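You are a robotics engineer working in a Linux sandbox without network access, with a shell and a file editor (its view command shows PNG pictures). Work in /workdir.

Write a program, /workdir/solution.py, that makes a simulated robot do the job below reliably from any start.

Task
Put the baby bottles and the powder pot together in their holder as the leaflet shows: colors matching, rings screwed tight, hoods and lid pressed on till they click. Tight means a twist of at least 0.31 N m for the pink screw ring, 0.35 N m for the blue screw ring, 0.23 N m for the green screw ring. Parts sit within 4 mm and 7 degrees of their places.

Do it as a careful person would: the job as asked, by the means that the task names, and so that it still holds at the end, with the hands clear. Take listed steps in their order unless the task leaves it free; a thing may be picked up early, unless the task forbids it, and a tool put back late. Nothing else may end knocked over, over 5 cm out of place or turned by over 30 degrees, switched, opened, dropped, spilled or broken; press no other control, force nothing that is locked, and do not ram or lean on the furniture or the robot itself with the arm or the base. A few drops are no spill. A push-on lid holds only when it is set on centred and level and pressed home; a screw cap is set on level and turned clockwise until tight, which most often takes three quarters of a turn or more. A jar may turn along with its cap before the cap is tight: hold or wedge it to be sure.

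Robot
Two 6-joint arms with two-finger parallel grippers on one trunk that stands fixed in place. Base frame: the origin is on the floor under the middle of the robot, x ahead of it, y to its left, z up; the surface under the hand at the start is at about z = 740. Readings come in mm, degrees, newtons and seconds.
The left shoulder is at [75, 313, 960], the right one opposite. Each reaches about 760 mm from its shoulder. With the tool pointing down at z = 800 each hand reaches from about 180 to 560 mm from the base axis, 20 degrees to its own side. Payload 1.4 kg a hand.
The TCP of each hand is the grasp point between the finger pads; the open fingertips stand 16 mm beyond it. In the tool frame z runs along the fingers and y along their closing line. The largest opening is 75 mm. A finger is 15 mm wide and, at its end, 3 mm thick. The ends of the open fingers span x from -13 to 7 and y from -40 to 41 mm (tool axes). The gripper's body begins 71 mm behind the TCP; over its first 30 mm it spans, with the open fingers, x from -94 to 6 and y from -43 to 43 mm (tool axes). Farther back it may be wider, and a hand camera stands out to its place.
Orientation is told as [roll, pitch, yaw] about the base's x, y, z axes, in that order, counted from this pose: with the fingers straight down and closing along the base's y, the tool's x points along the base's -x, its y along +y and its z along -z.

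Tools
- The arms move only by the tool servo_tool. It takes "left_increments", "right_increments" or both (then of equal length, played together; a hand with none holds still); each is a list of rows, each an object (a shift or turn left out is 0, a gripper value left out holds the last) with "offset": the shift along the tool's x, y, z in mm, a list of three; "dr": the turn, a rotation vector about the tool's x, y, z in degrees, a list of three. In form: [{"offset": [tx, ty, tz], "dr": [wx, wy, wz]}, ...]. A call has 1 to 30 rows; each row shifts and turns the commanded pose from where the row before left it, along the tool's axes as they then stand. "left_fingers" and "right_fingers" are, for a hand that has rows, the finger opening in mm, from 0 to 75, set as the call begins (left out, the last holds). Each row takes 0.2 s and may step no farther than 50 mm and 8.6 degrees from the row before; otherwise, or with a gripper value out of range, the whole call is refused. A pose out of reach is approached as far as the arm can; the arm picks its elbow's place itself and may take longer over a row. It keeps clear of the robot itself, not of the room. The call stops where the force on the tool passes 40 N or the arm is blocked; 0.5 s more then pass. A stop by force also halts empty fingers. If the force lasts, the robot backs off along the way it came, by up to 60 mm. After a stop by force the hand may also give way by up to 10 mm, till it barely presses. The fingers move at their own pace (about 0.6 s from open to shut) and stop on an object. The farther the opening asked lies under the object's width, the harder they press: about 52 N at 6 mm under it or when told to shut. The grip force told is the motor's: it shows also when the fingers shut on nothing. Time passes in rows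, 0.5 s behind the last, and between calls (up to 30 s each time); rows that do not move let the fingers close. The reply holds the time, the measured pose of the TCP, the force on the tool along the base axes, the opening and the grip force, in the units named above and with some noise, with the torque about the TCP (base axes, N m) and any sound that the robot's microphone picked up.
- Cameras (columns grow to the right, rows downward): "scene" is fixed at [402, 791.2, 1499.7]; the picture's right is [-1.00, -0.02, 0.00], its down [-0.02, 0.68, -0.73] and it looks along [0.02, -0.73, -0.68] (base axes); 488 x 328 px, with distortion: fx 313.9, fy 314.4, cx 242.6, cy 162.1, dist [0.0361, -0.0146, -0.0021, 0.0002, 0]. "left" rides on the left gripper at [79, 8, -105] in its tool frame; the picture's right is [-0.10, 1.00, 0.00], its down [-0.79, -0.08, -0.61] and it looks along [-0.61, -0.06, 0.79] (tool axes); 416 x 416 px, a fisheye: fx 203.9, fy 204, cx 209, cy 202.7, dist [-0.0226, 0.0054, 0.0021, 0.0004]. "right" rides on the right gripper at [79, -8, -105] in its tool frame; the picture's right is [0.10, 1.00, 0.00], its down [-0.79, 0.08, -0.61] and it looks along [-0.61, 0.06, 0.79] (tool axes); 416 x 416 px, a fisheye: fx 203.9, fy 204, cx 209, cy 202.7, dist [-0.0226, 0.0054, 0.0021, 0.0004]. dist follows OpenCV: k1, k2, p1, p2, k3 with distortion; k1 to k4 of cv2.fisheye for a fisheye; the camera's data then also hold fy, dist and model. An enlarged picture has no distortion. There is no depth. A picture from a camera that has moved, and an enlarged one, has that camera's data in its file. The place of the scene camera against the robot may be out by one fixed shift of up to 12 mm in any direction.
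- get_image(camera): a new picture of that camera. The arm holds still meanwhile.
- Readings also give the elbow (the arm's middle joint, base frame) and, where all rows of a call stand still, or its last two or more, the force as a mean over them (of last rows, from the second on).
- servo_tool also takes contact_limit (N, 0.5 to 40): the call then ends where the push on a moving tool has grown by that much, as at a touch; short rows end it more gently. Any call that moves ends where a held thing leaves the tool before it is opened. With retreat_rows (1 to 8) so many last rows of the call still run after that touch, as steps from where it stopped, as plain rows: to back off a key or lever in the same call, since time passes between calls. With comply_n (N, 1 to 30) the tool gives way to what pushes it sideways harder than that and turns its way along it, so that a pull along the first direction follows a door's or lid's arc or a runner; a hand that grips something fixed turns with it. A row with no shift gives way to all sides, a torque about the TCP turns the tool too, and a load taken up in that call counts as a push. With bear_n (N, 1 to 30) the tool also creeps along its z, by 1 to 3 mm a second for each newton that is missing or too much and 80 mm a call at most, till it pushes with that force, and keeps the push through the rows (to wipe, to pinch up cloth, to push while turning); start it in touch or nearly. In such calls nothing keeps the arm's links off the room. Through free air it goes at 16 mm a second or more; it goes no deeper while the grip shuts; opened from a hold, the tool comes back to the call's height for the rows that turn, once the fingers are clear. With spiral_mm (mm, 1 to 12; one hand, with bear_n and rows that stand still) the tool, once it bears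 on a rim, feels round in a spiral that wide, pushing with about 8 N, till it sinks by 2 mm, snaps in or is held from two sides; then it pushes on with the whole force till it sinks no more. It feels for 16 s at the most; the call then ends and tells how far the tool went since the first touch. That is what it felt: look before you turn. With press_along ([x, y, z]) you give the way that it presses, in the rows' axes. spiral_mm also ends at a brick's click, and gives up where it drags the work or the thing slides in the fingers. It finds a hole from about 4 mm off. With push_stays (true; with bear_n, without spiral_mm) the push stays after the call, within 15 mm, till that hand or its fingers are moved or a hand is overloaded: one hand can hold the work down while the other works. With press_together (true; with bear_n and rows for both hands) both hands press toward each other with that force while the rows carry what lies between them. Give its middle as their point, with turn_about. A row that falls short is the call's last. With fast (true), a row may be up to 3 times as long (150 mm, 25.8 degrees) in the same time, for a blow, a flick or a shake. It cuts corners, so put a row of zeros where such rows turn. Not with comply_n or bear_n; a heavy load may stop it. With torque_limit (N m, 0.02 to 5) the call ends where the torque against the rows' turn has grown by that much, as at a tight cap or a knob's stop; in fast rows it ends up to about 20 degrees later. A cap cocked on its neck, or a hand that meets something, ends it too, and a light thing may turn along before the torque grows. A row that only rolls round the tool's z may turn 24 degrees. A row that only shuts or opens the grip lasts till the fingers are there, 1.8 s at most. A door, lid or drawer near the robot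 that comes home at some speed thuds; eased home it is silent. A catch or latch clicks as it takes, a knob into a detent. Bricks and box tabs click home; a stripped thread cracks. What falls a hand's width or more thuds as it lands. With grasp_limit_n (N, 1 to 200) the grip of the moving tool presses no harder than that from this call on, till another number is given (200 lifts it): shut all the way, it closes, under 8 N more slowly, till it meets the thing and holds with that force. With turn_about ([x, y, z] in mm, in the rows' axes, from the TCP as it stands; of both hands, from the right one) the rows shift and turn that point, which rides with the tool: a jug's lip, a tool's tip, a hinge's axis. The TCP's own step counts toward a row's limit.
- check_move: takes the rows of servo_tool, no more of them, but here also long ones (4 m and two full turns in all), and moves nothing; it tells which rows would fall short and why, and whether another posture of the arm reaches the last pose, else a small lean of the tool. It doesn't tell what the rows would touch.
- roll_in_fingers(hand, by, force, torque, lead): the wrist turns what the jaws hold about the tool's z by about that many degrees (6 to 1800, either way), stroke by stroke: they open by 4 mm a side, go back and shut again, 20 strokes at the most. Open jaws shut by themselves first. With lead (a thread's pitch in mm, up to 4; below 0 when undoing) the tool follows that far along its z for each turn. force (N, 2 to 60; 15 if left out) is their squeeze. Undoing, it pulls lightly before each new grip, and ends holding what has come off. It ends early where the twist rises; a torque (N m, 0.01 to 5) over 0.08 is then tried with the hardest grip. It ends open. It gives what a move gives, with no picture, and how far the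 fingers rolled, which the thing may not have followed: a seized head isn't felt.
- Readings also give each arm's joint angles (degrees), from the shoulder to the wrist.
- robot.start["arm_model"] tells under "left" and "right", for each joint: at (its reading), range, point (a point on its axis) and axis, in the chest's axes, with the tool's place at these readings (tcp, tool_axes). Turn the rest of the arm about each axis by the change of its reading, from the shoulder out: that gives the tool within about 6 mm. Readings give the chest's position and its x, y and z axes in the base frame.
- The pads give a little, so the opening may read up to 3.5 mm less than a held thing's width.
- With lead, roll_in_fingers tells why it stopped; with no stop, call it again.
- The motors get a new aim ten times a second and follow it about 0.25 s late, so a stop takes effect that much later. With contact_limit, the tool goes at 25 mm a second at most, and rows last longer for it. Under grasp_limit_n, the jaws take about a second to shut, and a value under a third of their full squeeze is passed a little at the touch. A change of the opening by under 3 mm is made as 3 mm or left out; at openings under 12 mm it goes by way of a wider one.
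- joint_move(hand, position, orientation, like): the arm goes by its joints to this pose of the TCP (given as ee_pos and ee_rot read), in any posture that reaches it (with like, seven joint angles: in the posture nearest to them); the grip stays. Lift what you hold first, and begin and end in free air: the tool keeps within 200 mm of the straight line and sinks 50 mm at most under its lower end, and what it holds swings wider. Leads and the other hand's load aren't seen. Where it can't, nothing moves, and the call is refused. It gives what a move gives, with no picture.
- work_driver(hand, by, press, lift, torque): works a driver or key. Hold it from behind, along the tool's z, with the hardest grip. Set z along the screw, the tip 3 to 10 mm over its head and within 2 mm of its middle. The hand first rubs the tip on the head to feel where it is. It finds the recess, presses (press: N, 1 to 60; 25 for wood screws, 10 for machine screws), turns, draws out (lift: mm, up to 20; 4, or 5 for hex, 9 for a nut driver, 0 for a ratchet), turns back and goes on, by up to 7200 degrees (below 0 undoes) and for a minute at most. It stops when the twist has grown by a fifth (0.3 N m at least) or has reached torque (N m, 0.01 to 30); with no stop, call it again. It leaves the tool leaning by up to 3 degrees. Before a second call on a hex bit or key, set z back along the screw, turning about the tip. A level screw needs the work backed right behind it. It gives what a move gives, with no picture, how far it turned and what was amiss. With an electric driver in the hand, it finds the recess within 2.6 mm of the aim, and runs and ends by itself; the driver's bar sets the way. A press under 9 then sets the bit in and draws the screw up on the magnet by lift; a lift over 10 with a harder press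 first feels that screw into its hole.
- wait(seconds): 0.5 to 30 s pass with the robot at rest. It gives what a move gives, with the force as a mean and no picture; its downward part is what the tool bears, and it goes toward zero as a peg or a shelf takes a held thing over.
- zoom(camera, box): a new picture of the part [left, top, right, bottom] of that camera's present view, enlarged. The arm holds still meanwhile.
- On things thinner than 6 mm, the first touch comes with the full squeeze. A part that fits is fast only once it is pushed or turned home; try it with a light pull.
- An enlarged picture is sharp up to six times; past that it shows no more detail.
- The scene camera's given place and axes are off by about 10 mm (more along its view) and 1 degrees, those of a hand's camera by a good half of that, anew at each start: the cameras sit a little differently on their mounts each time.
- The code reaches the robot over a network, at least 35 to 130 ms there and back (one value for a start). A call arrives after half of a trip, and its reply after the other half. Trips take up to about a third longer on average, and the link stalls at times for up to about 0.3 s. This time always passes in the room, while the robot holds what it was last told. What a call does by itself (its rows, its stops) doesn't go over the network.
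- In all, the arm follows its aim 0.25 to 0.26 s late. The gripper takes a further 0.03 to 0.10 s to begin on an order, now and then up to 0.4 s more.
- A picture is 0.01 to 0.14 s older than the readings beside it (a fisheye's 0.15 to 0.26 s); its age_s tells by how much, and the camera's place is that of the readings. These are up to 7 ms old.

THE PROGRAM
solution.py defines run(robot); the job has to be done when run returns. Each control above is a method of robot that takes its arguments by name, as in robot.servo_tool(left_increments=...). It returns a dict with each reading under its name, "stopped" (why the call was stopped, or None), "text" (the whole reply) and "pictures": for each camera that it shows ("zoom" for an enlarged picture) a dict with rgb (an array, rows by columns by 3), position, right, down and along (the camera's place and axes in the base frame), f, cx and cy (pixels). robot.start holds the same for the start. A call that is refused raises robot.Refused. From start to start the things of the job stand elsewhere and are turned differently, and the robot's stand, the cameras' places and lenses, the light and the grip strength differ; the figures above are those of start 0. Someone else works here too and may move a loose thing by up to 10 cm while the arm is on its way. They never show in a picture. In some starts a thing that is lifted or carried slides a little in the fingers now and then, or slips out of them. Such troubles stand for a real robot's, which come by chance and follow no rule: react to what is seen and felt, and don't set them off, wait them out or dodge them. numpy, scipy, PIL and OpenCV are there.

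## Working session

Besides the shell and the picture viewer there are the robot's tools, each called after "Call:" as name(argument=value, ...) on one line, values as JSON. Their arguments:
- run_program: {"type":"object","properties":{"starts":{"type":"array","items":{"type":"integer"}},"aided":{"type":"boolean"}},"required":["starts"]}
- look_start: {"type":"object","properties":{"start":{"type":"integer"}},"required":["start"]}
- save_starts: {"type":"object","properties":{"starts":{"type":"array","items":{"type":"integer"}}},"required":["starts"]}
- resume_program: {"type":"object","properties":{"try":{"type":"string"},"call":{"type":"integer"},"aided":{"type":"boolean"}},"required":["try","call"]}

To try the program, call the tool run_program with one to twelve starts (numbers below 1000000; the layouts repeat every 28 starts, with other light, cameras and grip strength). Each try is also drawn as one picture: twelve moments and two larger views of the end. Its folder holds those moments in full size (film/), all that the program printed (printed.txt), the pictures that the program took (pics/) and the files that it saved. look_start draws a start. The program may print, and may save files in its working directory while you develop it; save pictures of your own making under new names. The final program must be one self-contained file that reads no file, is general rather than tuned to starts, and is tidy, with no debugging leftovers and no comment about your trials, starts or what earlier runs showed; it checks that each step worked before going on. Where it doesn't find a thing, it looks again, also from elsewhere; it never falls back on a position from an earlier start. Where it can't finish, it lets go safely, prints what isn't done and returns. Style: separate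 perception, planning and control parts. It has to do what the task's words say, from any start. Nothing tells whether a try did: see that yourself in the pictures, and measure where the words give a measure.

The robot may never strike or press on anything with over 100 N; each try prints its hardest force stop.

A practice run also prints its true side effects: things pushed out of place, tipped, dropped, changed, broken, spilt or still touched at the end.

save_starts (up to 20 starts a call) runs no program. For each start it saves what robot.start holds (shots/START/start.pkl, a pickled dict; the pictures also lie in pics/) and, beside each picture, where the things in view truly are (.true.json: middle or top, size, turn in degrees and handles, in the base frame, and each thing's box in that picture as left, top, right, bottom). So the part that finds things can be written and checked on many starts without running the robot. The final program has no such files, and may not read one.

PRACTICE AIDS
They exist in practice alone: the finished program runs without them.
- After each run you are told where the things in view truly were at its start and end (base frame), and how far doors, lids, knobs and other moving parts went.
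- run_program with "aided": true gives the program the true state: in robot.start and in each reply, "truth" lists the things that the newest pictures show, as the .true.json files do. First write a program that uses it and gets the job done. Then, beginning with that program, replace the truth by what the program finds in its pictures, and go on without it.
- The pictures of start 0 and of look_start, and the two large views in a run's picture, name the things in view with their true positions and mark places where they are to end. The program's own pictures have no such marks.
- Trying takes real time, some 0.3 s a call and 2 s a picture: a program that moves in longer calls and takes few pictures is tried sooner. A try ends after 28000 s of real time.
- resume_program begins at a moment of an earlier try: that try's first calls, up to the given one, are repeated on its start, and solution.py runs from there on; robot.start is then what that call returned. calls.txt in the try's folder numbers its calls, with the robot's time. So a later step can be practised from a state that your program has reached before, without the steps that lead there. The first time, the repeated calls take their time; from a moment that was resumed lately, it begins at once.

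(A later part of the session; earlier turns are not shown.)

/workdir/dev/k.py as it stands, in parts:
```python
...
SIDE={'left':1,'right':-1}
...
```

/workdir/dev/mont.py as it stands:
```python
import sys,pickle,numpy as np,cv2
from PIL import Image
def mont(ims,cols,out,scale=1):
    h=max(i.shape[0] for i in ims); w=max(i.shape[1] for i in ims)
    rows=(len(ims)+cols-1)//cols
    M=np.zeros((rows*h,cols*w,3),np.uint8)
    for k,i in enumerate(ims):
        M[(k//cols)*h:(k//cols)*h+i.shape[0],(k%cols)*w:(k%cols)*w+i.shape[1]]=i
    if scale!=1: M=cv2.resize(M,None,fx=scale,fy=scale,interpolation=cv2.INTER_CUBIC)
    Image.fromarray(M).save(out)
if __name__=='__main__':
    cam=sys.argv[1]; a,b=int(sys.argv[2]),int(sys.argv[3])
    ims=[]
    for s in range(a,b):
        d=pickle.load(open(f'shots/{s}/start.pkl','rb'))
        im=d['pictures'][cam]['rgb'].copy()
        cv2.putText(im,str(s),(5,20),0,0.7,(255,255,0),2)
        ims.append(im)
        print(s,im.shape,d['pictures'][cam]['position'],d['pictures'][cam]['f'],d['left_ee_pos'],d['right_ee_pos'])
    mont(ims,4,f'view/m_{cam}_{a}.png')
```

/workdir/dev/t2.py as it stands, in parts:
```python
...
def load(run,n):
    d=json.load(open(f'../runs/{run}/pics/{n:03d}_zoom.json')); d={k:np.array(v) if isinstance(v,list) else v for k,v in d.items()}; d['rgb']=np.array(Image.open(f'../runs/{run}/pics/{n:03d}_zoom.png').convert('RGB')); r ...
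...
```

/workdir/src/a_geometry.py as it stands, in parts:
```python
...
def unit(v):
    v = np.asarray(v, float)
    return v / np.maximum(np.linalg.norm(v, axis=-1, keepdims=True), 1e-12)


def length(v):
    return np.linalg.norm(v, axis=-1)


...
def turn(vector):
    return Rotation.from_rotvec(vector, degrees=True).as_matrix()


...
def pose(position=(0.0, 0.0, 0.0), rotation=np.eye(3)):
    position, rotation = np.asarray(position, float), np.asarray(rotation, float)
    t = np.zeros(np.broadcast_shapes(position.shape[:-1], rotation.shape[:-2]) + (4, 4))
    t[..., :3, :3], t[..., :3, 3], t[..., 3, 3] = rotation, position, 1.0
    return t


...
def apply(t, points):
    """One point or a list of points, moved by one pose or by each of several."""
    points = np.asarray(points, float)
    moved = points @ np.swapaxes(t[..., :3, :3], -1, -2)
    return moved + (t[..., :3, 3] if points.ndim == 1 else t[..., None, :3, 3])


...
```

```bash
cd /workdir && cat dev/k.py dev/b.py exp/e4.py; cat dev/mm.py
```

```text
import numpy as np, pickle, time
from scipy.spatial.transform import Rotation as Rot
np.set_printoptions(precision=2,suppress=True,linewidth=200)
DOWN=np.diag([-1.,1,-1])
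SIDE={'left':1,'right':-1}
def rot(axis,deg):
    a=np.asarray(axis,float); return Rot.from_rotvec(a/np.linalg.norm(a)*np.radians(deg)).as_matrix()
X,Y,Z=np.eye(3)
def rpy2R(r): return Rot.from_euler('xyz',r,degrees=True).as_matrix()@DOWN
def R2rpy(R): return Rot.from_matrix(R@DOWN).as_euler('xyz',degrees=True)
def tool(yaw,lean): return rot(Z,yaw)@rot(Y,-lean)@DOWN
def fk(h,q,full=False):
    s=SIDE[h]
    R1=rot(Z,-s*q[0]); p0=np.array([60,300.*s,960]); p1=p0+R1@[20,0,0]
    R2=R1@rot(Y,q[1]); p2=p1+R2@[0,0,264]
    R3=R2@rot(Y,q[2]-90); p3=p2+R3@[245,0,60]
    R4=R3@rot(Y,q[3]-90); p4=p3+R4@[0,0,-74]
    R5=R4@rot(X,s*(q[4]-90)); R6=R5@rot(Z,s*q[5]); R=R6@DOWN
    p=p4+R@[44,0,166.3]
    if full: return p,R,np.array([p0,p1,p2,p3,p4,p4]),np.array([-s*Z,R1@Y,R1@Y,R1@Y,s*R4@X,s*R5@Z])
    return p,R
LO=np.array([-148,-88,2,-88,2,-118.]);HI=np.array([173,118,175,88,178,118.])
def ik(h,p,R):
    s=SIDE[h]
    w=p-R@[44,0,166.3]-[60,300*s,960]
    az=np.degrees(np.arctan2(w[1],w[0])); M=rot(Z,-az)@R
    z=M[:,2]; pit=np.degrees(np.arctan2(z[0],z[2]))%360
    b=np.degrees(np.arcsin(z[1]))
    N=rot(X,-b)@rot(Y,180-pit)@M@DOWN
    g=np.degrees(np.arctan2(N[1,0],N[0,0]))
    r=np.hypot(w[0],w[1])-20-74*np.sin(np.radians(pit)); v=w[2]-74*np.cos(np.radians(pit))
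    L2=np.hypot(245,60); d=np.hypot(r,v); c=(d*d-264**2-L2**2)/(2*264*L2)
    if abs(c)>1: return None
    e=np.arccos(c); a=np.arctan2(r,v)-np.arctan2(L2*np.sin(e),264+L2*c)
    q2=np.degrees(a); q3=np.degrees(e+np.arctan2(60,245))
    return np.array([-s*az,q2,q3,pit-q2-q3,90+s*b,s*g])
def ok(q,m=0): return q is not None and (q>LO+m).all() and (q<HI-m).all()
def joints(r,h): return np.delete(np.array(r[h+'_joint angles'],float),2)
def pose(r,h): return np.array(r[h+'_ee_pos'],float),rpy2R(r[h+'_ee_rot'])
def rows_to(p0,R0,p1,R1,step=35,rstep=7,n=None):
    rv=Rot.from_matrix(R0.T@R1).as_rotvec()
    n=n or max(1,int(np.ceil(max(np.linalg.norm(p1-p0)/step,np.degrees(np.linalg.norm(rv))/rstep))))
    out=[]
    for i in range(n):
        Ri=R0@Rot.from_rotvec(rv*i/n).as_matrix()
        out.append({'offset':(Ri.T@(p1-p0)/n).tolist(),'dr':np.degrees(rv/n).tolist()})
    return out
LOG=[]
class Bot:
    def __init__(s,robot):
        s.robot=robot; s.r=robot.start
        s.cmd={h:pose(s.r,h) for h in SIDE}
        s.cam={c:{k:v for k,v in p.items() if k!='rgb'} for c,p in s.r.get('pictures',{}).items()}
        s.truth=s.r.get('truth')
    def note(s,tag,r):
        if 'left_ee_pos' in r: s.r=r
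        if r.get('truth'): s.truth=r['truth']
    def servo(s,h,rows,fingers=None,**k):
        a={h+'_increments':rows}
        if fingers is not None: a[h+'_fingers']=fingers
        r=s.robot.servo_tool(**a,**k); s.note('servo',r)
        p,R=s.cmd[h]
        for w in rows:
            p=p+R@np.array(w.get('offset',[0,0,0]),float); R=R@Rot.from_rotvec(w.get('dr',[0,0,0]),degrees=True).as_matrix()
        s.cmd[h]=(p,R)
        if r['stopped']: print('STOP',r['stopped']); s.cmd[h]=pose(r,h)
        return r
    def go(s,h,p,R,fingers=None,step=35,rstep=7,tail=1,**k):
        rows=rows_to(*s.cmd[h],np.array(p,float),R,step,rstep)+[{}]*tail
        for i in range(0,len(rows),30): r=s.servo(h,rows[i:i+30],fingers,**k)
        return r
    def gj(s,h,q,fingers=None):
        q0=ik(h,*s.cmd[h]); n=max(1,int(np.ceil(np.abs(q-q0).max()/4)))
        rows=[];a=s.cmd[h]
        for i in range(1,n+1):
            b=fk(h,q0+(q-q0)*i/n); rows+=rows_to(*a,*b,step=48,rstep=8.3); a=b
        rows+=[{}]*2
        for i in range(0,len(rows),30): r=s.servo(h,rows[i:i+30],fingers)
        return r
    def show(s,tag,h):
        r=s.r; print(tag,'t',r['time'],'pos',r[h+'_ee_pos'],'rot',r[h+'_ee_rot'],'cmd',s.cmd[h][0],'F',r[h+'_ft_force'],'T',r[h+'_ft_torque'],'w',r[h+'_gripper_width'],r[h+'_grasp_force'],r['stopped'],[ (k,v) for k,v in r.items() if k not in KNOWN and not any(k.endswith(e) for e in ENDS)])
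    def keep(s,tag,cam,pic):
        LOG.append(dict(tag=tag,cam=cam,pic=pic,r={k:v for k,v in s.r.items() if k not in('pictures','truth')},cmd=dict(s.cmd),truth=s.truth)); return pic
    def image(s,cam,tag=''):
        r=s.robot.get_image(camera=cam); s.note('',r); return s.keep(tag,cam,r['pictures'][cam])
    def campose(s,cam):
        c=s.cam[cam]; P=np.array(c['position']); M=np.c_[c['right'],c['down'],c['along']]
        if cam!='scene':
            p0,R0=pose(s.robot.start,cam); p,R=pose(s.r,cam)
            P=p+R@R0.T@(P-p0); M=R@R0.T@M
        return P,M
    def zoom_at(s,cam,pt,half,tag=''):
        P,M=s.campose(cam); c=s.cam[cam]; v=M.T@(np.array(pt,float)-P)
        if cam=='scene': u=v[:2]/v[2]
        else: rr=np.hypot(*v[:2]); u=v[:2]/rr*np.arctan2(rr,v[2])
        u=u*c['f']+[c['cx'],c['cy']]; w=c['f']*half/np.linalg.norm(v)
        W,H=(488,328) if cam=='scene' else (416,416)
        box=[float(max(0,u[0]-w*W/H)),float(max(0,u[1]-w)),float(min(W,u[0]+w*W/H)),float(min(H,u[1]+w))]
        try: r=s.robot.zoom(camera=cam,box=box)
        except s.robot.Refused as e: print('zoom refused',e,box); return None
        s.note('',r); return s.keep(tag,cam,r['pictures']['zoom'])
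    def save(s): pickle.dump(LOG,open('log.pkl','wb'))
    def find(s,name): return [t for t in s.truth if name in t['name']]
KNOWN={'stopped','text','time','pictures','truth','chest position','chest axes','arm_model'}
ENDS=['ee_pos','ee_rot','ft_force','ft_torque','gripper_width','grasp_force','joint angles','elbow','mean force',"tool's z of"]
def run(robot):
    b=Bot(robot); rng=np.random.default_rng(1)
    def both(Q,tail=2):
        q0={h:ik(h,*b.cmd[h]) for h in SIDE}
        n=max(1,int(np.ceil(max((np.abs(Q[h]-q0[h])/[4,4,4,5,6,7]).max() for h in SIDE))))
        while True:
            rows={h:[] for h in SIDE}
            for h in SIDE:
                a=b.cmd[h]
                for i in range(1,n+1):
                    c=fk(h,q0[h]+(Q[h]-q0[h])*i/n); rows[h]+=rows_to(*a,*c,step=48,rstep=8.3); a=c
            if all(len(rows[h])==n for h in SIDE): break
            n+=1
        for h in SIDE: rows[h]+=[{}]*tail
        for i in range(0,n+tail,30):
            r=robot.servo_tool(left_increments=rows['left'][i:i+30],right_increments=rows['right'][i:i+30]); b.note('',r)
            if r['stopped']: print(r['stopped'])
        for h in SIDE: b.cmd[h]=fk(h,Q[h])
    def sample(h):
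        s=SIDE[h]
        while True:
            p=rng.uniform([230,130,900],[560,450,990])*[1,s,1]
            az=np.degrees(np.arctan2(p[1]-300*s,p[0]-60))
            R=tool(az+rng.uniform(-100,100),rng.uniform(-20,45))
            q=ik(h,p,R)
            cam=p+R@[85,0,-122]
            if ok(q,6) and q[2]>28 and cam[1]*s>80 and cam[0]>170 and cam[0]<600 and cam[2]>920 and (p+R@[-50,0,-160])[1]*s>130:
                t=cam+R@[-.61,0,.79]*(cam[2]-740)/max(.1,-(R@[-.61,0,.79])[2])
                if 250<t[0]<800 and -500<t[1]<350: return q
    for k in range(22):
        Q={h:sample(h) for h in SIDE}; both(Q)
        for h in SIDE: b.image(h,'big')
        for m in range(2):
            Q={h:Q[h]+rng.choice([-1,1],6)*rng.uniform(.5,3.5,6) if m==0 else Q[h]+rng.uniform(-2,2,6) for h in SIDE}; both(Q)
            for h in SIDE: b.image(h,'small')
    b.save()
import sys,numpy as np,cv2
sys.path.insert(0,'/workdir/dev')
from mont import mont
from PIL import Image
# usage: mm.py out cols scale files...
out,cols,sc=sys.argv[1],int(sys.argv[2]),float(sys.argv[3])
ims=[]
for f in sys.argv[4:]:
    im=np.array(Image.open(f).convert('RGB')); cv2.putText(im,f.split('/')[-1][:-4][:28],(3,12),0,0.45,(255,255,0),1); ims.append(im)
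mont(ims,cols,'/workdir/view/'+out+'.png',sc)
```

```bash
cd /workdir/dev && cat > t3.py <<'EOF'
from lib import *
for s in (20,8,2):
    C=pickle.load(open(f'cal{s}.pkl','rb'))
    for h in SIDE:
        O=[o for o in C if o['h']==h]
        print(s,h,sum(o['cam'] is not None for o in O),np.round([o['rms'] for o in O if o['cam'] is not None],1))
    # residuals by kind along the ray and across
    R={}
    for o in C:
        if o['cam'] is None: continue
        for k,a,b,W,q in o['M']:
            w=apply(o['cam'],a)-b; ray=unit(b-o['cam'][:3,3])
            R.setdefault((k,tuple(b[:2].round())),[]).append(np.r_[w,w@ray,length(a),q])
    for k,v in sorted(R.items()):
        v=np.array(v); print(k,len(v),np.median(v,0),v.std(0)[:4])
EOF
python3 t3.py; cat mont.py fr.py
```

```text
20 left 9 [2.1 2.5 1.9 1.6 1.8 1.4 1.5 3.7 3.4]
20 right 60 [4.7 5.8 1.1 4.8 5.4 4.7 3.6 3.9 4.3 5.6 5.1 5.1 1.9 1.8 3.  2.7 1.4 1.4 4.  4.3 4.6 4.2 4.4 4.  1.8 2.  2.1 4.5 3.5 3.6 2.3 1.7 3.7 3.7 4.4 5.6 4.7 3.7 4.5 4.8 3.9 3.6 3.8 4.2 3.9 3.6 3.8 4.  3.9
 3.1 1.5 3.9 4.3 1.6 4.6 3.4 2.4 2.5 1.9 1.7]
('bottle', (np.float64(290.0), np.float64(112.0))) 12 [  0.34   1.75  -2.08   3.65 397.07   0.66] [0.72 3.4  2.85 4.2 ]
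('bottle', (np.float64(345.0), np.float64(16.0))) 1 [ -3.31  12.75   4.19 -13.81 443.7    0.61] [0. 0. 0. 0.]
('bottle', (np.float64(376.0), np.float64(174.0))) 15 [ -0.73   0.84   1.26  -2.06 323.82   0.76] [0.99 3.44 2.41 3.96]
('hood', (np.float64(266.0), np.float64(12.0))) 28 [  0.36   7.25  -7.15  11.24 397.66   0.68] [2.11 6.82 2.55 3.32]
('hood', (np.float64(523.0), np.float64(172.0))) 13 [  4.47  -1.35  -5.08   7.85 416.32   0.89] [1.34 5.58 1.21 2.88]
('pot', (np.float64(515.0), np.float64(-174.0))) 16 [ -1.44  -0.3    2.95  -3.86 340.63   0.65] [2.51 2.09 2.66 4.21]
('ring', (np.float64(272.0), np.float64(-333.0))) 53 [  0.42   0.05   1.42  -1.55 316.14   0.91] [0.6  0.82 2.41 2.42]
('ring', (np.float64(308.0), np.float64(-444.0))) 47 [ -0.25  -0.89  -1.53   2.14 357.95   0.9 ] [1.77 1.47 3.77 4.06]
('ring', (np.float64(595.0), np.float64(-593.0))) 14 [ -1.87   1.14   2.03  -3.2  466.68   0.85] [1.7  1.11 2.39 2.75]
('teat', (np.float64(244.0), np.float64(-109.0))) 42 [ -1.75  16.58 -19.94  34.22 449.79   0.72] [ 5.83 16.91 29.7  31.16]
('teat', (np.float64(321.0), np.float64(-574.0))) 31 [  2.41 -19.4  -29.33  43.01 466.17   0.72] [ 6.2  17.47 28.51 32.83]
('teat', (np.float64(389.0), np.float64(-434.0))) 48 [ -1.6   -0.98 -30.89  34.94 371.36   0.8 ] [ 9.29 12.92 33.29 36.38]
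('well', (np.float64(391.0), np.float64(-83.0))) 22 [ -1.83  -1.07   3.24  -4.7  355.19   0.66] [ 2.59  9.49  8.29 12.5 ]
('well', (np.float64(392.0), np.float64(-163.0))) 23 [  0.62   0.19  -7.05   8.93 319.43   0.66] [2.55 8.57 4.34 7.43]
('well', (np.float64(394.0), np.float64(-243.0))) 37 [  0.9    0.34  -5.04   5.44 307.41   0.68] [2.7  3.03 5.53 6.47]
('well', (np.float64(395.0), np.float64(-323.0))) 20 [ -0.01   0.27   0.71  -0.69 287.23   0.64] [1.92 0.65 5.04 5.35]
8 left 34 [3.6 2.5 2.9 2.3 2.3 1.3 1.3 1.8 1.2 1.1 1.5 1.6 1.4 2.1 2.2 2.  1.8 1.4 1.3 1.4 1.9 1.6 1.6 1.1 1.4 1.5 2.2 1.6 2.2 1.7 1.9 2.2 2.2 2.2]
8 right 61 [3.2 3.  3.1 4.1 3.6 2.5 3.4 3.1 3.1 3.5 1.4 3.  3.2 2.8 2.  3.6 4.  3.9 3.7 4.5 4.1 1.7 3.3 3.1 3.  1.3 2.2 4.8 3.9 4.1 2.3 2.6 2.  2.9 4.  3.9 2.8 3.1 2.7 2.9 3.7 3.9 3.9 3.8 3.3 3.6 3.6 4.3 4.2
 4.2 1.8 4.7 4.6 5.1 4.6 0.6 4.3 4.5 3.8 3.7 2.5]
('bottle', (np.float64(434.0), np.float64(183.0))) 30 [ -0.56   0.53   1.25  -1.73 312.08   0.77] [1.06 1.32 1.57 2.27]
('bottle', (np.float64(521.0), np.float64(-50.0))) 20 [  1.97  -0.74  -2.06   3.1  420.96   0.77] [2.32 2.94 2.33 4.08]
('bottle', (np.float64(537.0), np.float64(233.0))) 6 [ -0.73   0.07   0.69  -1.27 269.     0.64] [3.77 0.55 2.68 4.65]
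('hood', (np.float64(294.0), np.float64(125.0))) 42 [  0.83  -1.11  -6.4    8.43 351.93   0.72] [1.54 6.74 2.65 4.13]
('hood', (np.float64(420.0), np.float64(97.0))) 54 [  3.12  -1.06  -5.87   8.31 393.96   0.87] [1.99 6.7  2.7  4.49]
('pot', (np.float64(581.0), np.float64(99.0))) 11 [ -0.57   1.13   0.79  -1.17 396.37   0.7 ] [1.73 1.15 2.58 3.54]
('ring', (np.float64(267.0), np.float64(-391.0))) 48 [  0.15   0.07  -0.43   0.42 339.4    0.91] [0.9  0.6  2.31 2.37]
('ring', (np.float64(306.0), np.float64(-151.0))) 60 [ -0.27  -0.52   1.05  -1.27 356.53   0.85] [0.69 1.68 3.24 3.6 ]
('ring', (np.float64(310.0), np.float64(-242.0))) 56 [ -0.14   0.26  -1.02   1.09 320.19   0.87] [0.51 0.95 1.85 2.05]
('teat', (np.float64(234.0), np.float64(-235.0))) 43 [-11.07   2.97 -61.79  69.47 421.92   0.77] [13.46 19.25 22.19 22.68]
('teat', (np.float64(316.0), np.float64(-495.0))) 38 [ -0.85   5.2    8.92 -11.13 388.55   0.76] [ 3.44  9.99 17.71 20.7 ]
('teat', (np.float64(320.0), np.float64(-58.0))) 66 [ -0.1   10.87 -16.3   21.37 427.69   0.73] [ 9.13 19.65 26.62 33.16]
('well', (np.float64(406.0), np.float64(-8.0))) 49 [ -2.16   1.22   4.5   -5.98 385.82   0.68] [1.12 3.76 1.93 2.49]
('well', (np.float64(409.0), np.float64(-88.0))) 43 [  0.96   2.02  -4.14   6.71 414.56   0.69] [ 4.92 10.83  9.46 13.77]
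('well', (np.float64(411.0), np.float64(-168.0))) 26 [  1.34  -0.08  -3.24   3.79 340.8    0.68] [ 3.61  9.59  6.64 10.7 ]
('well', (np.float64(414.0), np.float64(-248.0))) 33 [ -0.32   0.31   2.76  -2.65 304.54   0.67] [0.84 1.58 4.19 4.45]
2 left 59 [2.6 2.  2.8 2.6 2.3 2.2 2.5 3.4 2.8 3.1 3.6 3.3 2.9 3.7 2.5 2.5 2.6 2.7 2.  1.9 2.1 2.2 2.  2.2 2.3 2.2 2.9 3.1 3.2 3.5 1.6 1.8 1.8 2.5 2.  3.  3.4 2.7 1.6 2.  1.3 1.5 1.6 1.5 1.4 1.5 1.6 2.  2.2
 2.3 2.4 2.5 2.4 2.5 2.3 2.3 2.8 2.8 1.6]
2 right 61 [4.2 2.4 2.2 3.1 4.3 5.  2.6 4.8 1.6 1.9 2.  2.  3.3 3.1 3.  2.  4.  4.5 2.7 1.2 1.2 2.2 4.7 1.8 2.5 2.4 1.6 4.  2.9 2.9 3.9 3.5 3.4 4.5 4.2 1.8 3.3 3.  5.3 6.4 5.3 5.  5.1 4.8 5.2 5.6 4.4 5.8 6.1
 1.2 1.3 1.2 1.6 4.9 4.8 2.  1.6 2.2 3.3 3.4 3.1]
('bottle', (np.float64(352.0), np.float64(-50.0))) 2 [  1.67  -0.94   0.63   1.1  375.49   0.64] [0.05 0.18 0.09 0.14]
('bottle', (np.float64(360.0), np.float64(172.0))) 56 [  0.1    0.47   1.08  -1.72 300.79   0.76] [1.66 2.26 4.16 4.9 ]
('bottle', (np.float64(553.0), np.float64(429.0))) 26 [ -0.7   -0.16   0.95  -1.19 298.24   0.72] [2.05 0.98 2.64 3.43]
('hood', (np.float64(322.0), np.float64(247.0))) 52 [ -0.3   -1.4   -5.47   6.29 303.7    0.71] [2.28 1.95 2.07 2.32]
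('hood', (np.float64(331.0), np.float64(439.0))) 43 [ -0.35   2.87  -5.83   7.46 328.92   0.84] [2.   1.97 2.78 2.99]
('pot', (np.float64(477.0), np.float64(237.0))) 33 [ -0.84   0.74   3.38  -3.73 285.19   0.69] [1.41 1.57 2.21 2.66]
('ring', (np.float64(328.0), np.float64(-237.0))) 57 [ -0.39   0.16  -0.     0.09 303.95   0.89] [0.8  1.82 2.32 2.9 ]
('ring', (np.float64(453.0), np.float64(-429.0))) 45 [  1.63  -1.3   -2.18   3.02 372.4    0.84] [2.27 2.69 3.63 4.95]
('ring', (np.float64(581.0), np.float64(-41.0))) 48 [ -1.42  -1.36   2.47  -3.41 456.76   0.91] [1.79 2.24 1.9  2.94]
('teat', (np.float64(294.0), np.float64(-132.0))) 50 [  0.56  15.23 -17.32  25.11 441.1    0.72] [ 7.63 17.43 25.83 28.64]
('teat', (np.float64(334.0), np.float64(-320.0))) 46 [  1.12  -0.46  -7.57   8.14 335.93   0.78] [ 8.84 10.37 32.51 34.17]
('teat', (np.float64(557.0), np.float64(-181.0))) 55 [ -4.98  -1.31   4.79  -8.78 391.13   0.75] [ 7.56  4.49  8.   11.9 ]
('well', (np.float64(458.0), np.float64(132.0))) 49 [ -2.2    1.39   4.14  -5.9  376.2    0.68] [2.21 4.39 3.25 4.32]
('well', (np.float64(459.0), np.float64(52.0))) 50 [  9.09   5.72 -14.8   22.5  455.43   0.75] [ 7.32 16.16 11.22 17.99]
('well', (np.float64(461.0), np.float64(-28.0))) 51 [ 11.23   7.44 -15.18  24.67 447.36   0.72] [ 6.38 15.38  7.16 11.82]
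('well', (np.float64(462.0), np.float64(-108.0))) 40 [  9.63   0.09 -16.68  27.02 413.58   0.74] [ 9.24 17.8  10.43 17.59]
import sys,pickle,numpy as np,cv2
from PIL import Image
def mont(ims,cols,out,scale=1):
    h=max(i.shape[0] for i in ims); w=max(i.shape[1] for i in ims)
    rows=(len(ims)+cols-1)//cols
    M=np.zeros((rows*h,cols*w,3),np.uint8)
    for k,i in enumerate(ims):
        M[(k//cols)*h:(k//cols)*h+i.shape[0],(k%cols)*w:(k%cols)*w+i.shape[1]]=i
    if scale!=1: M=cv2.resize(M,None,fx=scale,fy=scale,interpolation=cv2.INTER_CUBIC)
    Image.fromarray(M).save(out)
if __name__=='__main__':
    cam=sys.argv[1]; a,b=int(sys.argv[2]),int(sys.argv[3])
    ims=[]
    for s in range(a,b):
        d=pickle.load(open(f'shots/{s}/start.pkl','rb'))
        im=d['pictures'][cam]['rgb'].copy()
        cv2.putText(im,str(s),(5,20),0,0.7,(255,255,0),2)
        ims.append(im)
        print(s,im.shape,d['pictures'][cam]['position'],d['pictures'][cam]['f'],d['left_ee_pos'],d['right_ee_pos'])
    mont(ims,4,f'view/m_{cam}_{a}.png')
from k import *
import cv2
from mont import mont
def plot(xs,ys,title,cols=None,w=320,h=220):
    im=np.full((h,w,3),255,np.uint8); xs=np.array(xs);ys=np.array(ys)
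    x0,x1,y0,y1=xs.min(),xs.max(),min(ys.min(),0),max(ys.max(),0)
    P=lambda x,y:(int(10+(x-x0)/(x1-x0+1e-9)*(w-20)),int(h-10-(y-y0)/(y1-y0+1e-9)*(h-30)))
    cv2.line(im,P(x0,0),P(x1,0),(200,200,200))
    for i,(x,y) in enumerate(zip(xs,ys)): cv2.circle(im,P(x,y),2,cols[i] if cols is not None else (0,0,0),-1)
    cv2.putText(im,'%s x%.1f..%.1f y%.2f..%.2f'%(title,x0,x1,y0,y1),(3,12),0,0.4,(0,0,0)); cv2.rectangle(im,(0,0),(w-1,h-1),(0,0,0))
    return im
def grav(h,q):
    p,R,O,A=fk(h,q,True)
    pts=[(O[1]+O[2])/2,(O[2]+O[3])/2,O[3],O[4],p+R@[-44,0,-100]]; m=[1.4,1.0,0.45,0.4,0.8]; first=[1,2,3,4,5]
    return np.array([sum(np.cross(pts[i]-O[j],[0,0,-9.81e-3*m[i]])@A[j] for i in range(5) if first[i]>=j) for j in range(6)])
if __name__=='__main__':
  ims=[]
  for s in (20,8,2):
    L=pickle.load(open(f'../runs/008_start{s}/log.pkl','rb'))
    for h in SIDE:
        l=[x for x in L if x['cam']==h]
        qc=np.array([ik(h,*x['cmd'][h]) for x in l]); qr=np.array([joints(x['r'],h) for x in l]); G=np.array([grav(h,q) for q in qr])
        d=np.diff(qr,axis=0); e=(qc-qr)[1:]
        for j in range(6):
            ims.append(plot(G[1:,j] if j in(1,2,3,4) else qr[1:,j],e[:,j],f'{s}{h[0]} j{j+1}',[(255,0,0) if x>.15 else (0,0,255) if x<-.15 else (0,200,0) for x in d[:,j]]))
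  mont(ims,6,'../view/a.png')
```

View /workdir/view/p20.png

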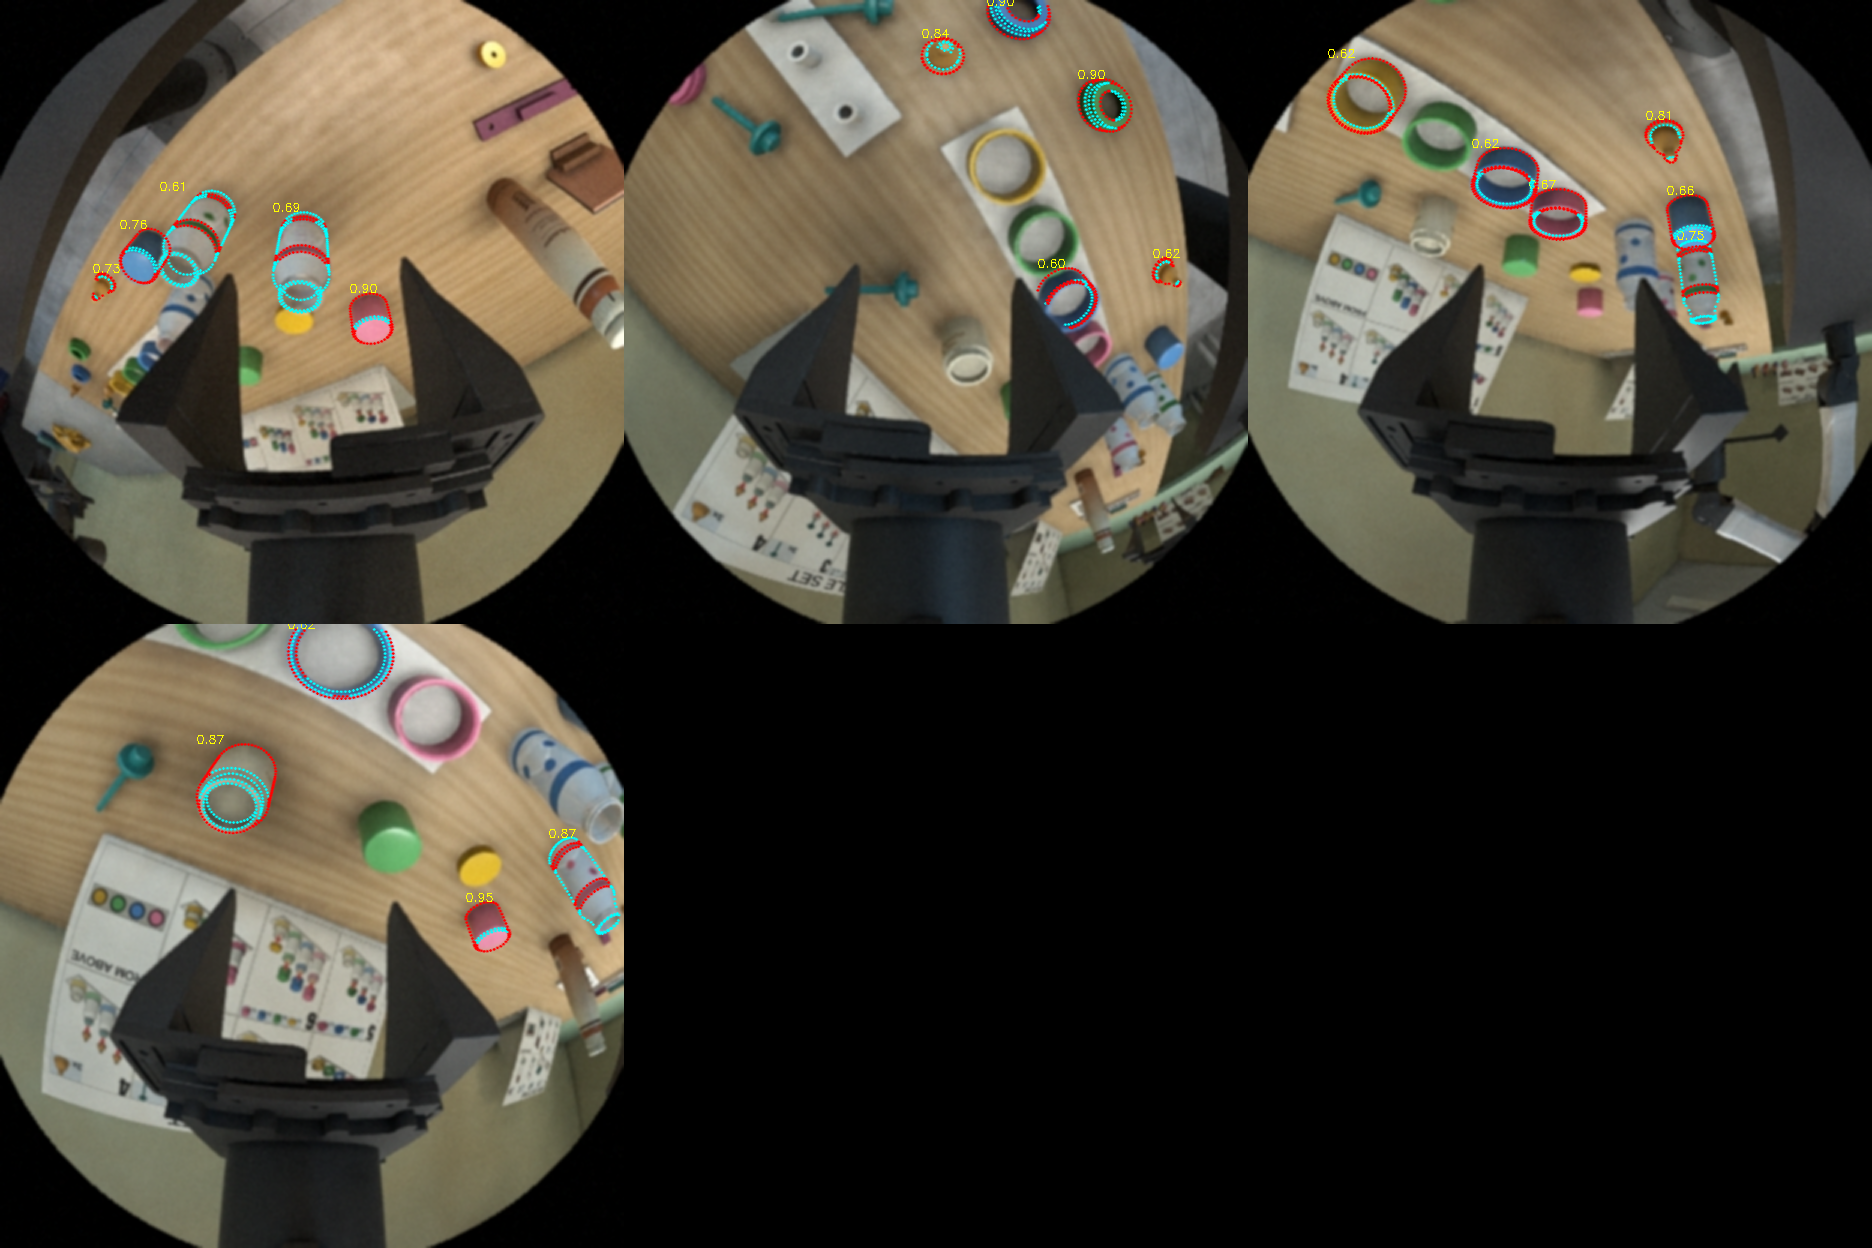

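```bash
cd /workdir/dev && cat > repnp.py <<'EOF'
from lib import *
from scipy.optimize import least_squares
for s in (20,8,2):
    C=pickle.load(open(f'cal{s}.pkl','rb')); R={}
    for o in C:
        if o['cam'] is None: continue
        M=[]
        for k,a,b,W,q in o['M']:
            ray=unit(b-o['cam'][:3,3]); d=length(a)
            cov=np.eye(3)*((d/204*.25)**2+.4**2)*(2 if k in('teat','well') else 1)+np.outer(ray,ray)*(d*{'teat':.2,'well':.06,'hood':.03}.get(k,.02))**2
            M.append((k,a,b,np.linalg.cholesky(np.linalg.inv(cov)).T))
        c0=o['cam']
        def res(x):
            T=c0@pose(x[:3],turn(x[3:])); out=[]
            for k,a,b,W in M:
                d=length(b-T[:3,3]); w=T[:3,:3]@unit(a); ray=unit(b-T[:3,3])
                out.append(W@((w-ray)*d+ray*(length(a)-d)))
            return np.concatenate(out)
        r=least_squares(res,np.zeros(6),loss='soft_l1',f_scale=1.5); o['cam']=c0@pose(r.x[:3],turn(r.x[3:])); o['cov']=np.linalg.inv(r.jac.T@r.jac); o['rms']=np.sqrt(np.mean(r.fun**2))
        for k,a,b,W in M:
            d=length(b-o['cam'][:3,3]); w=o['cam'][:3,:3]@unit(a)*d+o['cam'][:3,3]-b
            R.setdefault((k,tuple(b[:2].round().astype(int).tolist())),[]).append(np.r_[w,(length(a)/d-1)*100])
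    for h in SIDE: print(s,h,np.percentile([o['rms'] for o in C if o['cam'] is not None and o['h']==h],[10,50,90]),np.median([np.sqrt(np.diag(o['cov'])) for o in C if o['cam'] is not None and o['h']==h],0))
    for k,v in sorted(R.items()): v=np.array(v); print('  ',k,len(v),np.median(v,0),v.std(0))
    pickle.dump(C,open(f'calb{s}.pkl','wb'))
EOF
python3 repnp.py; sed -i "s/f'cal{s}.pkl'/f'calb{s}.pkl'/" reg.py; python3 reg.py
```

```text
20 left [0.41 0.79 1.36] [1.54 2.09 1.25 0.34 0.25 0.22]
20 right [0.45 0.71 1.08] [2.26 2.66 1.32 0.49 0.29 0.19]
   ('bottle', (290, 112)) 12 [-0.23 -0.06 -0.2   0.97] [0.33 0.29 0.45 1.16]
   ('bottle', (345, 16)) 1 [-0.09 -0.03  0.04 -2.83] [0. 0. 0. 0.]
   ('bottle', (376, 174)) 15 [ 0.01  0.15 -0.02 -0.53] [0.23 0.21 0.27 1.03]
   ('hood', (266, 12)) 28 [ 0.07 -0.08 -0.01  2.89] [0.29 0.43 0.48 0.73]
   ('hood', (523, 172)) 13 [-0.05  0.03  0.03  2.09] [0.13 0.17 0.09 0.47]
   ('pot', (515, -174)) 16 [-0.04  0.07 -0.   -1.1 ] [0.3  0.22 0.23 1.09]
   ('ring', (272, -333)) 53 [ 0.2   0.11  0.01 -0.58] [0.3  0.29 0.13 0.67]
   ('ring', (308, -444)) 47 [-0.28 -0.26  0.16  0.59] [0.29 0.65 0.43 1.15]
   ('ring', (595, -593)) 14 [ 0.03  0.13 -0.03 -0.83] [0.19 0.24 0.22 0.51]
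   ('teat', (244, -109)) 42 [0.16 0.57 0.15 7.39] [0.52 1.17 0.92 9.27]
   ('teat', (321, -574)) 31 [ 0.07  0.46 -0.51  9.12] [0.48 0.57 0.59 8.47]
   ('teat', (389, -434)) 48 [ 0.07  0.06 -0.    9.02] [ 0.67  0.75  0.45 11.37]
   ('well', (391, -83)) 22 [-0.31  0.16  0.01 -1.32] [0.41 0.82 0.99 2.9 ]
   ('well', (392, -163)) 23 [-0.29 -0.18 -0.14  2.6 ] [0.44 0.38 0.59 1.8 ]
   ('well', (394, -243)) 37 [-0.17 -0.23 -0.22  1.7 ] [0.48 0.54 0.33 1.71]
   ('well', (395, -323)) 20 [ 0.24 -0.12  0.16 -0.62] [0.61 0.49 0.43 1.56]
8 left [0.44 0.57 0.79] [1.9  2.61 1.85 0.42 0.39 0.26]
8 right [0.5  0.77 1.03] [2.43 2.65 1.46 0.48 0.35 0.31]
   ('bottle', (434, 183)) 30 [ 0.01  0.15  0.02 -0.72] [0.15 0.19 0.12 0.75]
   ('bottle', (521, -50)) 20 [ 0.18  0.42 -0.16  0.85] [0.36 0.23 0.28 0.94]
   ('bottle', (537, 233)) 6 [ 0.19 -0.03  0.09 -0.81] [0.11 0.17 0.15 1.25]
   ('hood', (294, 125)) 42 [-0.06  0.03 -0.02  2.48] [0.19 0.21 0.13 0.93]
   ('hood', (420, 97)) 54 [-0.05 -0.29 -0.03  2.22] [0.34 0.47 0.44 0.75]
   ('pot', (581, 99)) 11 [-0.25 -0.    0.01 -0.35] [0.26 0.33 0.36 0.76]
   ('ring', (267, -391)) 48 [ 0.19 -0.06 -0.03  0.1 ] [0.36 0.34 0.22 0.71]
   ('ring', (306, -151)) 60 [-0.17 -0.15 -0.06 -0.42] [0.23 0.42 0.33 1.05]
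   ('ring', (310, -242)) 56 [-0.15  0.14  0.    0.4 ] [0.26 0.23 0.12 0.62]
   ('teat', (234, -235)) 43 [ 0.28  0.28  0.02 21.35] [0.63 0.78 0.47 6.63]
   ('teat', (316, -495)) 38 [-0.46  0.04 -0.03 -2.88] [0.62 0.48 0.38 5.61]
   ('teat', (320, -58)) 66 [ 0.04  0.35 -0.22  4.82] [0.56 1.03 1.   9.06]
   ('well', (406, -8)) 49 [ 0.07 -0.18  0.59 -1.66] [0.33 0.75 0.39 0.61]
   ('well', (409, -88)) 43 [ 0.08 -0.34 -0.19  1.51] [0.8  0.68 0.89 3.19]
   ('well', (411, -168)) 26 [ 0.16 -0.46 -0.05  1.22] [0.61 0.59 0.64 2.31]
   ('well', (414, -248)) 33 [ 1.02 -0.06  0.53 -1.22] [0.78 0.37 0.5  1.35]
2 left [0.5  0.73 0.98] [2.02 1.9  0.89 0.37 0.37 0.2 ]
2 right [0.56 0.88 1.24] [2.59 2.76 1.18 0.45 0.34 0.25]
   ('bottle', (352, -50)) 2 [ 0.63 -0.2   0.85  0.26] [0.1  0.02 0.1  0.05]
   ('bottle', (360, 172)) 56 [ 0.04 -0.08  0.1  -0.66] [0.34 0.22 0.29 1.66]
   ('bottle', (553, 429)) 26 [ 0.04 -0.05  0.03 -0.62] [0.21 0.25 0.13 1.12]
   ('hood', (322, 247)) 52 [-0.07  0.14 -0.04  2.29] [0.52 0.23 0.34 0.7 ]
   ('hood', (331, 439)) 43 [-0.08 -0.15 -0.06  2.22] [0.25 0.23 0.13 1.02]
   ('pot', (477, 237)) 33 [ 0.32  0.21  0.08 -1.33] [0.4  0.23 0.38 0.67]
   ('ring', (328, -237)) 57 [-0.24  0.06 -0.    0.08] [0.39 0.31 0.33 0.92]
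   ('ring', (453, -429)) 45 [ 0.07 -0.07  0.04  1.42] [0.22 0.21 0.22 1.21]
   ('ring', (581, -41)) 48 [ 0.21  0.02  0.24 -0.83] [0.34 0.39 0.58 0.59]
   ('teat', (294, -132)) 50 [0.24 0.08 0.08 6.54] [0.57 1.2  0.88 8.22]
   ('teat', (334, -320)) 46 [0.62 0.02 0.1  2.92] [ 0.66  0.97  0.47 10.48]
   ('teat', (557, -181)) 55 [-0.44 -0.12 -0.89 -2.18] [0.56 0.85 0.79 2.75]
   ('well', (458, 132)) 49 [-0.39 -0.09  0.33 -1.77] [0.54 0.82 0.81 0.99]
   ('well', (459, 52)) 50 [-0.32  0.14 -0.43  5.39] [0.79 0.7  0.79 4.09]
   ('well', (461, -28)) 51 [-0.28 -0.27 -0.27  5.69] [0.72 0.48 0.55 2.63]
   ('well', (462, -108)) 40 [ 0.34  0.46 -0.17  6.68] [0.7  0.73 0.9  3.95]
left 9 raw [1.44 4.13 1.81 0.51 0.22 0.25] -> rms [1.49 3.07 1.29 0.53 0.22 0.31] chi 1.86 mount [-6.57 -3.45  1.09 -0.43 -0.73  0.03]
     off [0, 1, 2, 3, 4, 5] [-0.33  0.18  0.74 -0.82  0.09  2.87] +- [0.13 0.2  0.36 0.34 0.14 0.59]
left 9 raw [1.44 4.13 1.81 0.51 0.22 0.25] -> rms [1.54 2.66 0.97 0.44 0.23 0.35] chi 1.11 mount [-6.77 -4.87  0.89 -0.34 -0.61  0.07]
     off [0, 1, 2, 3, 4, 5] [-0.43 -0.24 -3.65 -0.36  0.35  2.75] +- [0.14 0.39 1.36 0.38 0.18 0.6 ]
     sag [1, 2, 3, 4] [ 0.09  0.75 -1.29 -2.59] +- [0.03 0.26 0.5  0.81]
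     play [0, 1, 2, 3, 4, 5] [-0.16 -0.08  0.03 -0.1  -0.1  -0.02] +- [0.03 0.04 0.03 0.04 0.04 0.07]
right 60 raw [5.29 5.74 3.66 1.33 1.   0.66] -> rms [4.86 6.28 3.68 1.34 0.81 0.48] chi 3.26 mount [ 1.61  0.63 -5.58  0.22 -0.11 -0.02]
     off [0, 1, 2, 3, 4, 5] [-0.17  0.99 -0.3   0.16 -0.19  0.29] +- [0.05 0.08 0.12 0.11 0.05 0.58]
right 60 raw [5.29 5.74 3.66 1.33 1.   0.66] -> rms [4.63 6.39 3.69 1.36 0.76 0.41] chi 2.57 mount [ 2.1   0.55 -5.47  0.09 -0.25 -0.01]
     off [0, 1, 2, 3, 4, 5] [-0.09  1.94 -2.56  0.47 -0.13  0.36] +- [0.05 0.16 0.42 0.19 0.04 0.58]
     sag [1, 2, 3, 4] [-0.07  0.33 -0.15 -1.79] +- [0.01 0.09 0.17 0.29]
     play [0, 1, 2, 3, 4, 5] [-0.18 -0.05 -0.02 -0.06 -0.08 -0.02] +- [0.01 0.02 0.01 0.01 0.01 0.02]
left 34 raw [2.72 3.84 1.7  1.52 0.73 0.65] -> rms [2.89 2.42 2.66 0.5  0.5  0.28] chi 2.31 mount [-1.44 -3.06 -9.33 -0.54 -0.38  0.13]
     off [0, 1, 2, 3, 4, 5] [ 0.62  0.43  0.8  -0.96  1.9  -1.81] +- [0.05 0.1  0.16 0.16 0.06 0.59]
left 34 raw [2.72 3.84 1.7  1.52 0.73 0.65] -> rms [2.68 2.48 2.26 0.47 0.44 0.26] chi 1.52 mount [-0.61 -2.71 -3.43 -0.61 -0.49  0.12]
     off [0, 1, 2, 3, 4, 5] [ 0.56  0.6  -0.97  0.26  1.75 -1.91] +- [0.05 0.17 0.49 0.26 0.05 0.58]
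     sag [1, 2, 3, 4] [-0.02  0.1   0.63  1.1 ] +- [0.01 0.1  0.21 0.42]
     play [0, 1, 2, 3, 4, 5] [-0.19 -0.05 -0.02 -0.03 -0.03 -0.06] +- [0.01 0.02 0.01 0.02 0.02 0.02]
right 61 raw [7.81 8.2  4.46 1.65 1.77 1.58] -> rms [8.2  7.75 4.97 1.31 1.34 0.92] chi 5.65 mount [-1.74  4.41 -4.12  0.56 -0.33 -0.09]
     off [0, 1, 2, 3, 4, 5] [ 0.37  1.86 -1.76  2.47  1.67  1.26] +- [0.07 0.11 0.16 0.14 0.06 0.59]
right 61 raw [7.81 8.2  4.46 1.65 1.77 1.58] -> rms [8.96 6.8  4.29 1.25 1.32 0.97] chi 4.42 mount [-0.32  2.64 -6.17  0.08 -0.55 -0.04]
     off [0, 1, 2, 3, 4, 5] [ 0.87  3.93 -7.21  2.51  2.15  1.72] +- [0.06 0.2  0.53 0.22 0.05 0.58]
     sag [1, 2, 3, 4] [-0.18  0.94 -0.75 -3.66] +- [0.01 0.12 0.19 0.33]
     play [0, 1, 2, 3, 4, 5] [-0.23 -0.04 -0.03 -0.06 -0.09 -0.04] +- [0.02 0.02 0.01 0.01 0.02 0.02]
left 58 raw [2.52 3.82 1.77 0.78 0.47 0.43] -> rms [2.55 3.77 1.65 0.71 0.51 0.33] chi 2.28 mount [ 0.66 -2.1  -2.11 -0.1   0.53  0.12]
     off [0, 1, 2, 3, 4, 5] [-0.09  0.72 -0.15 -0.09 -0.57 -2.5 ] +- [0.04 0.07 0.11 0.11 0.04 0.58]
left 58 raw [2.52 3.82 1.77 0.78 0.47 0.43] -> rms [2.48 3.65 1.43 0.68 0.41 0.3 ] chi 1.37 mount [ 0.02 -2.52 -1.23 -0.21  0.64  0.13]
     off [0, 1, 2, 3, 4, 5] [-0.18  0.6  -1.09 -0.   -0.64 -2.53] +- [0.03 0.12 0.33 0.16 0.03 0.58]
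     sag [1, 2, 3, 4] [-0.    0.17  0.33 -0.53] +- [0.01 0.07 0.13 0.24]
     play [0, 1, 2, 3, 4, 5] [-0.19 -0.04 -0.03 -0.03 -0.05 -0.07] +- [0.01 0.01 0.01 0.01 0.01 0.02]
right 60 raw [5.85 7.79 3.12 1.72 1.83 1.44] -> rms [5.47 5.9  2.8  0.83 0.83 0.52] chi 3.42 mount [-1.02  1.4  -5.21 -0.42 -1.02 -0.04]
     off [0, 1, 2, 3, 4, 5] [-0.78 -0.65  2.1  -3.5  -2.09  0.24] +- [0.04 0.1  0.15 0.12 0.04 0.58]
right 60 raw [5.85 7.79 3.12 1.72 1.83 1.44] -> rms [4.95 5.87 2.25 0.84 0.69 0.48] chi 2.42 mount [-2.78  1.3  -0.06 -0.3  -0.75 -0.03]
     off [0, 1, 2, 3, 4, 5] [-0.75 -3.44  5.31 -3.34 -2.15  0.26] +- [0.05 0.17 0.49 0.19 0.04 0.58]
     sag [1, 2, 3, 4] [ 0.19 -0.5   1.09  1.15] +- [0.01 0.11 0.19 0.29]
     play [0, 1, 2, 3, 4, 5] [-0.1  -0.03 -0.   -0.06 -0.09 -0.05] +- [0.01 0.01 0.01 0.01 0.01 0.02]
```

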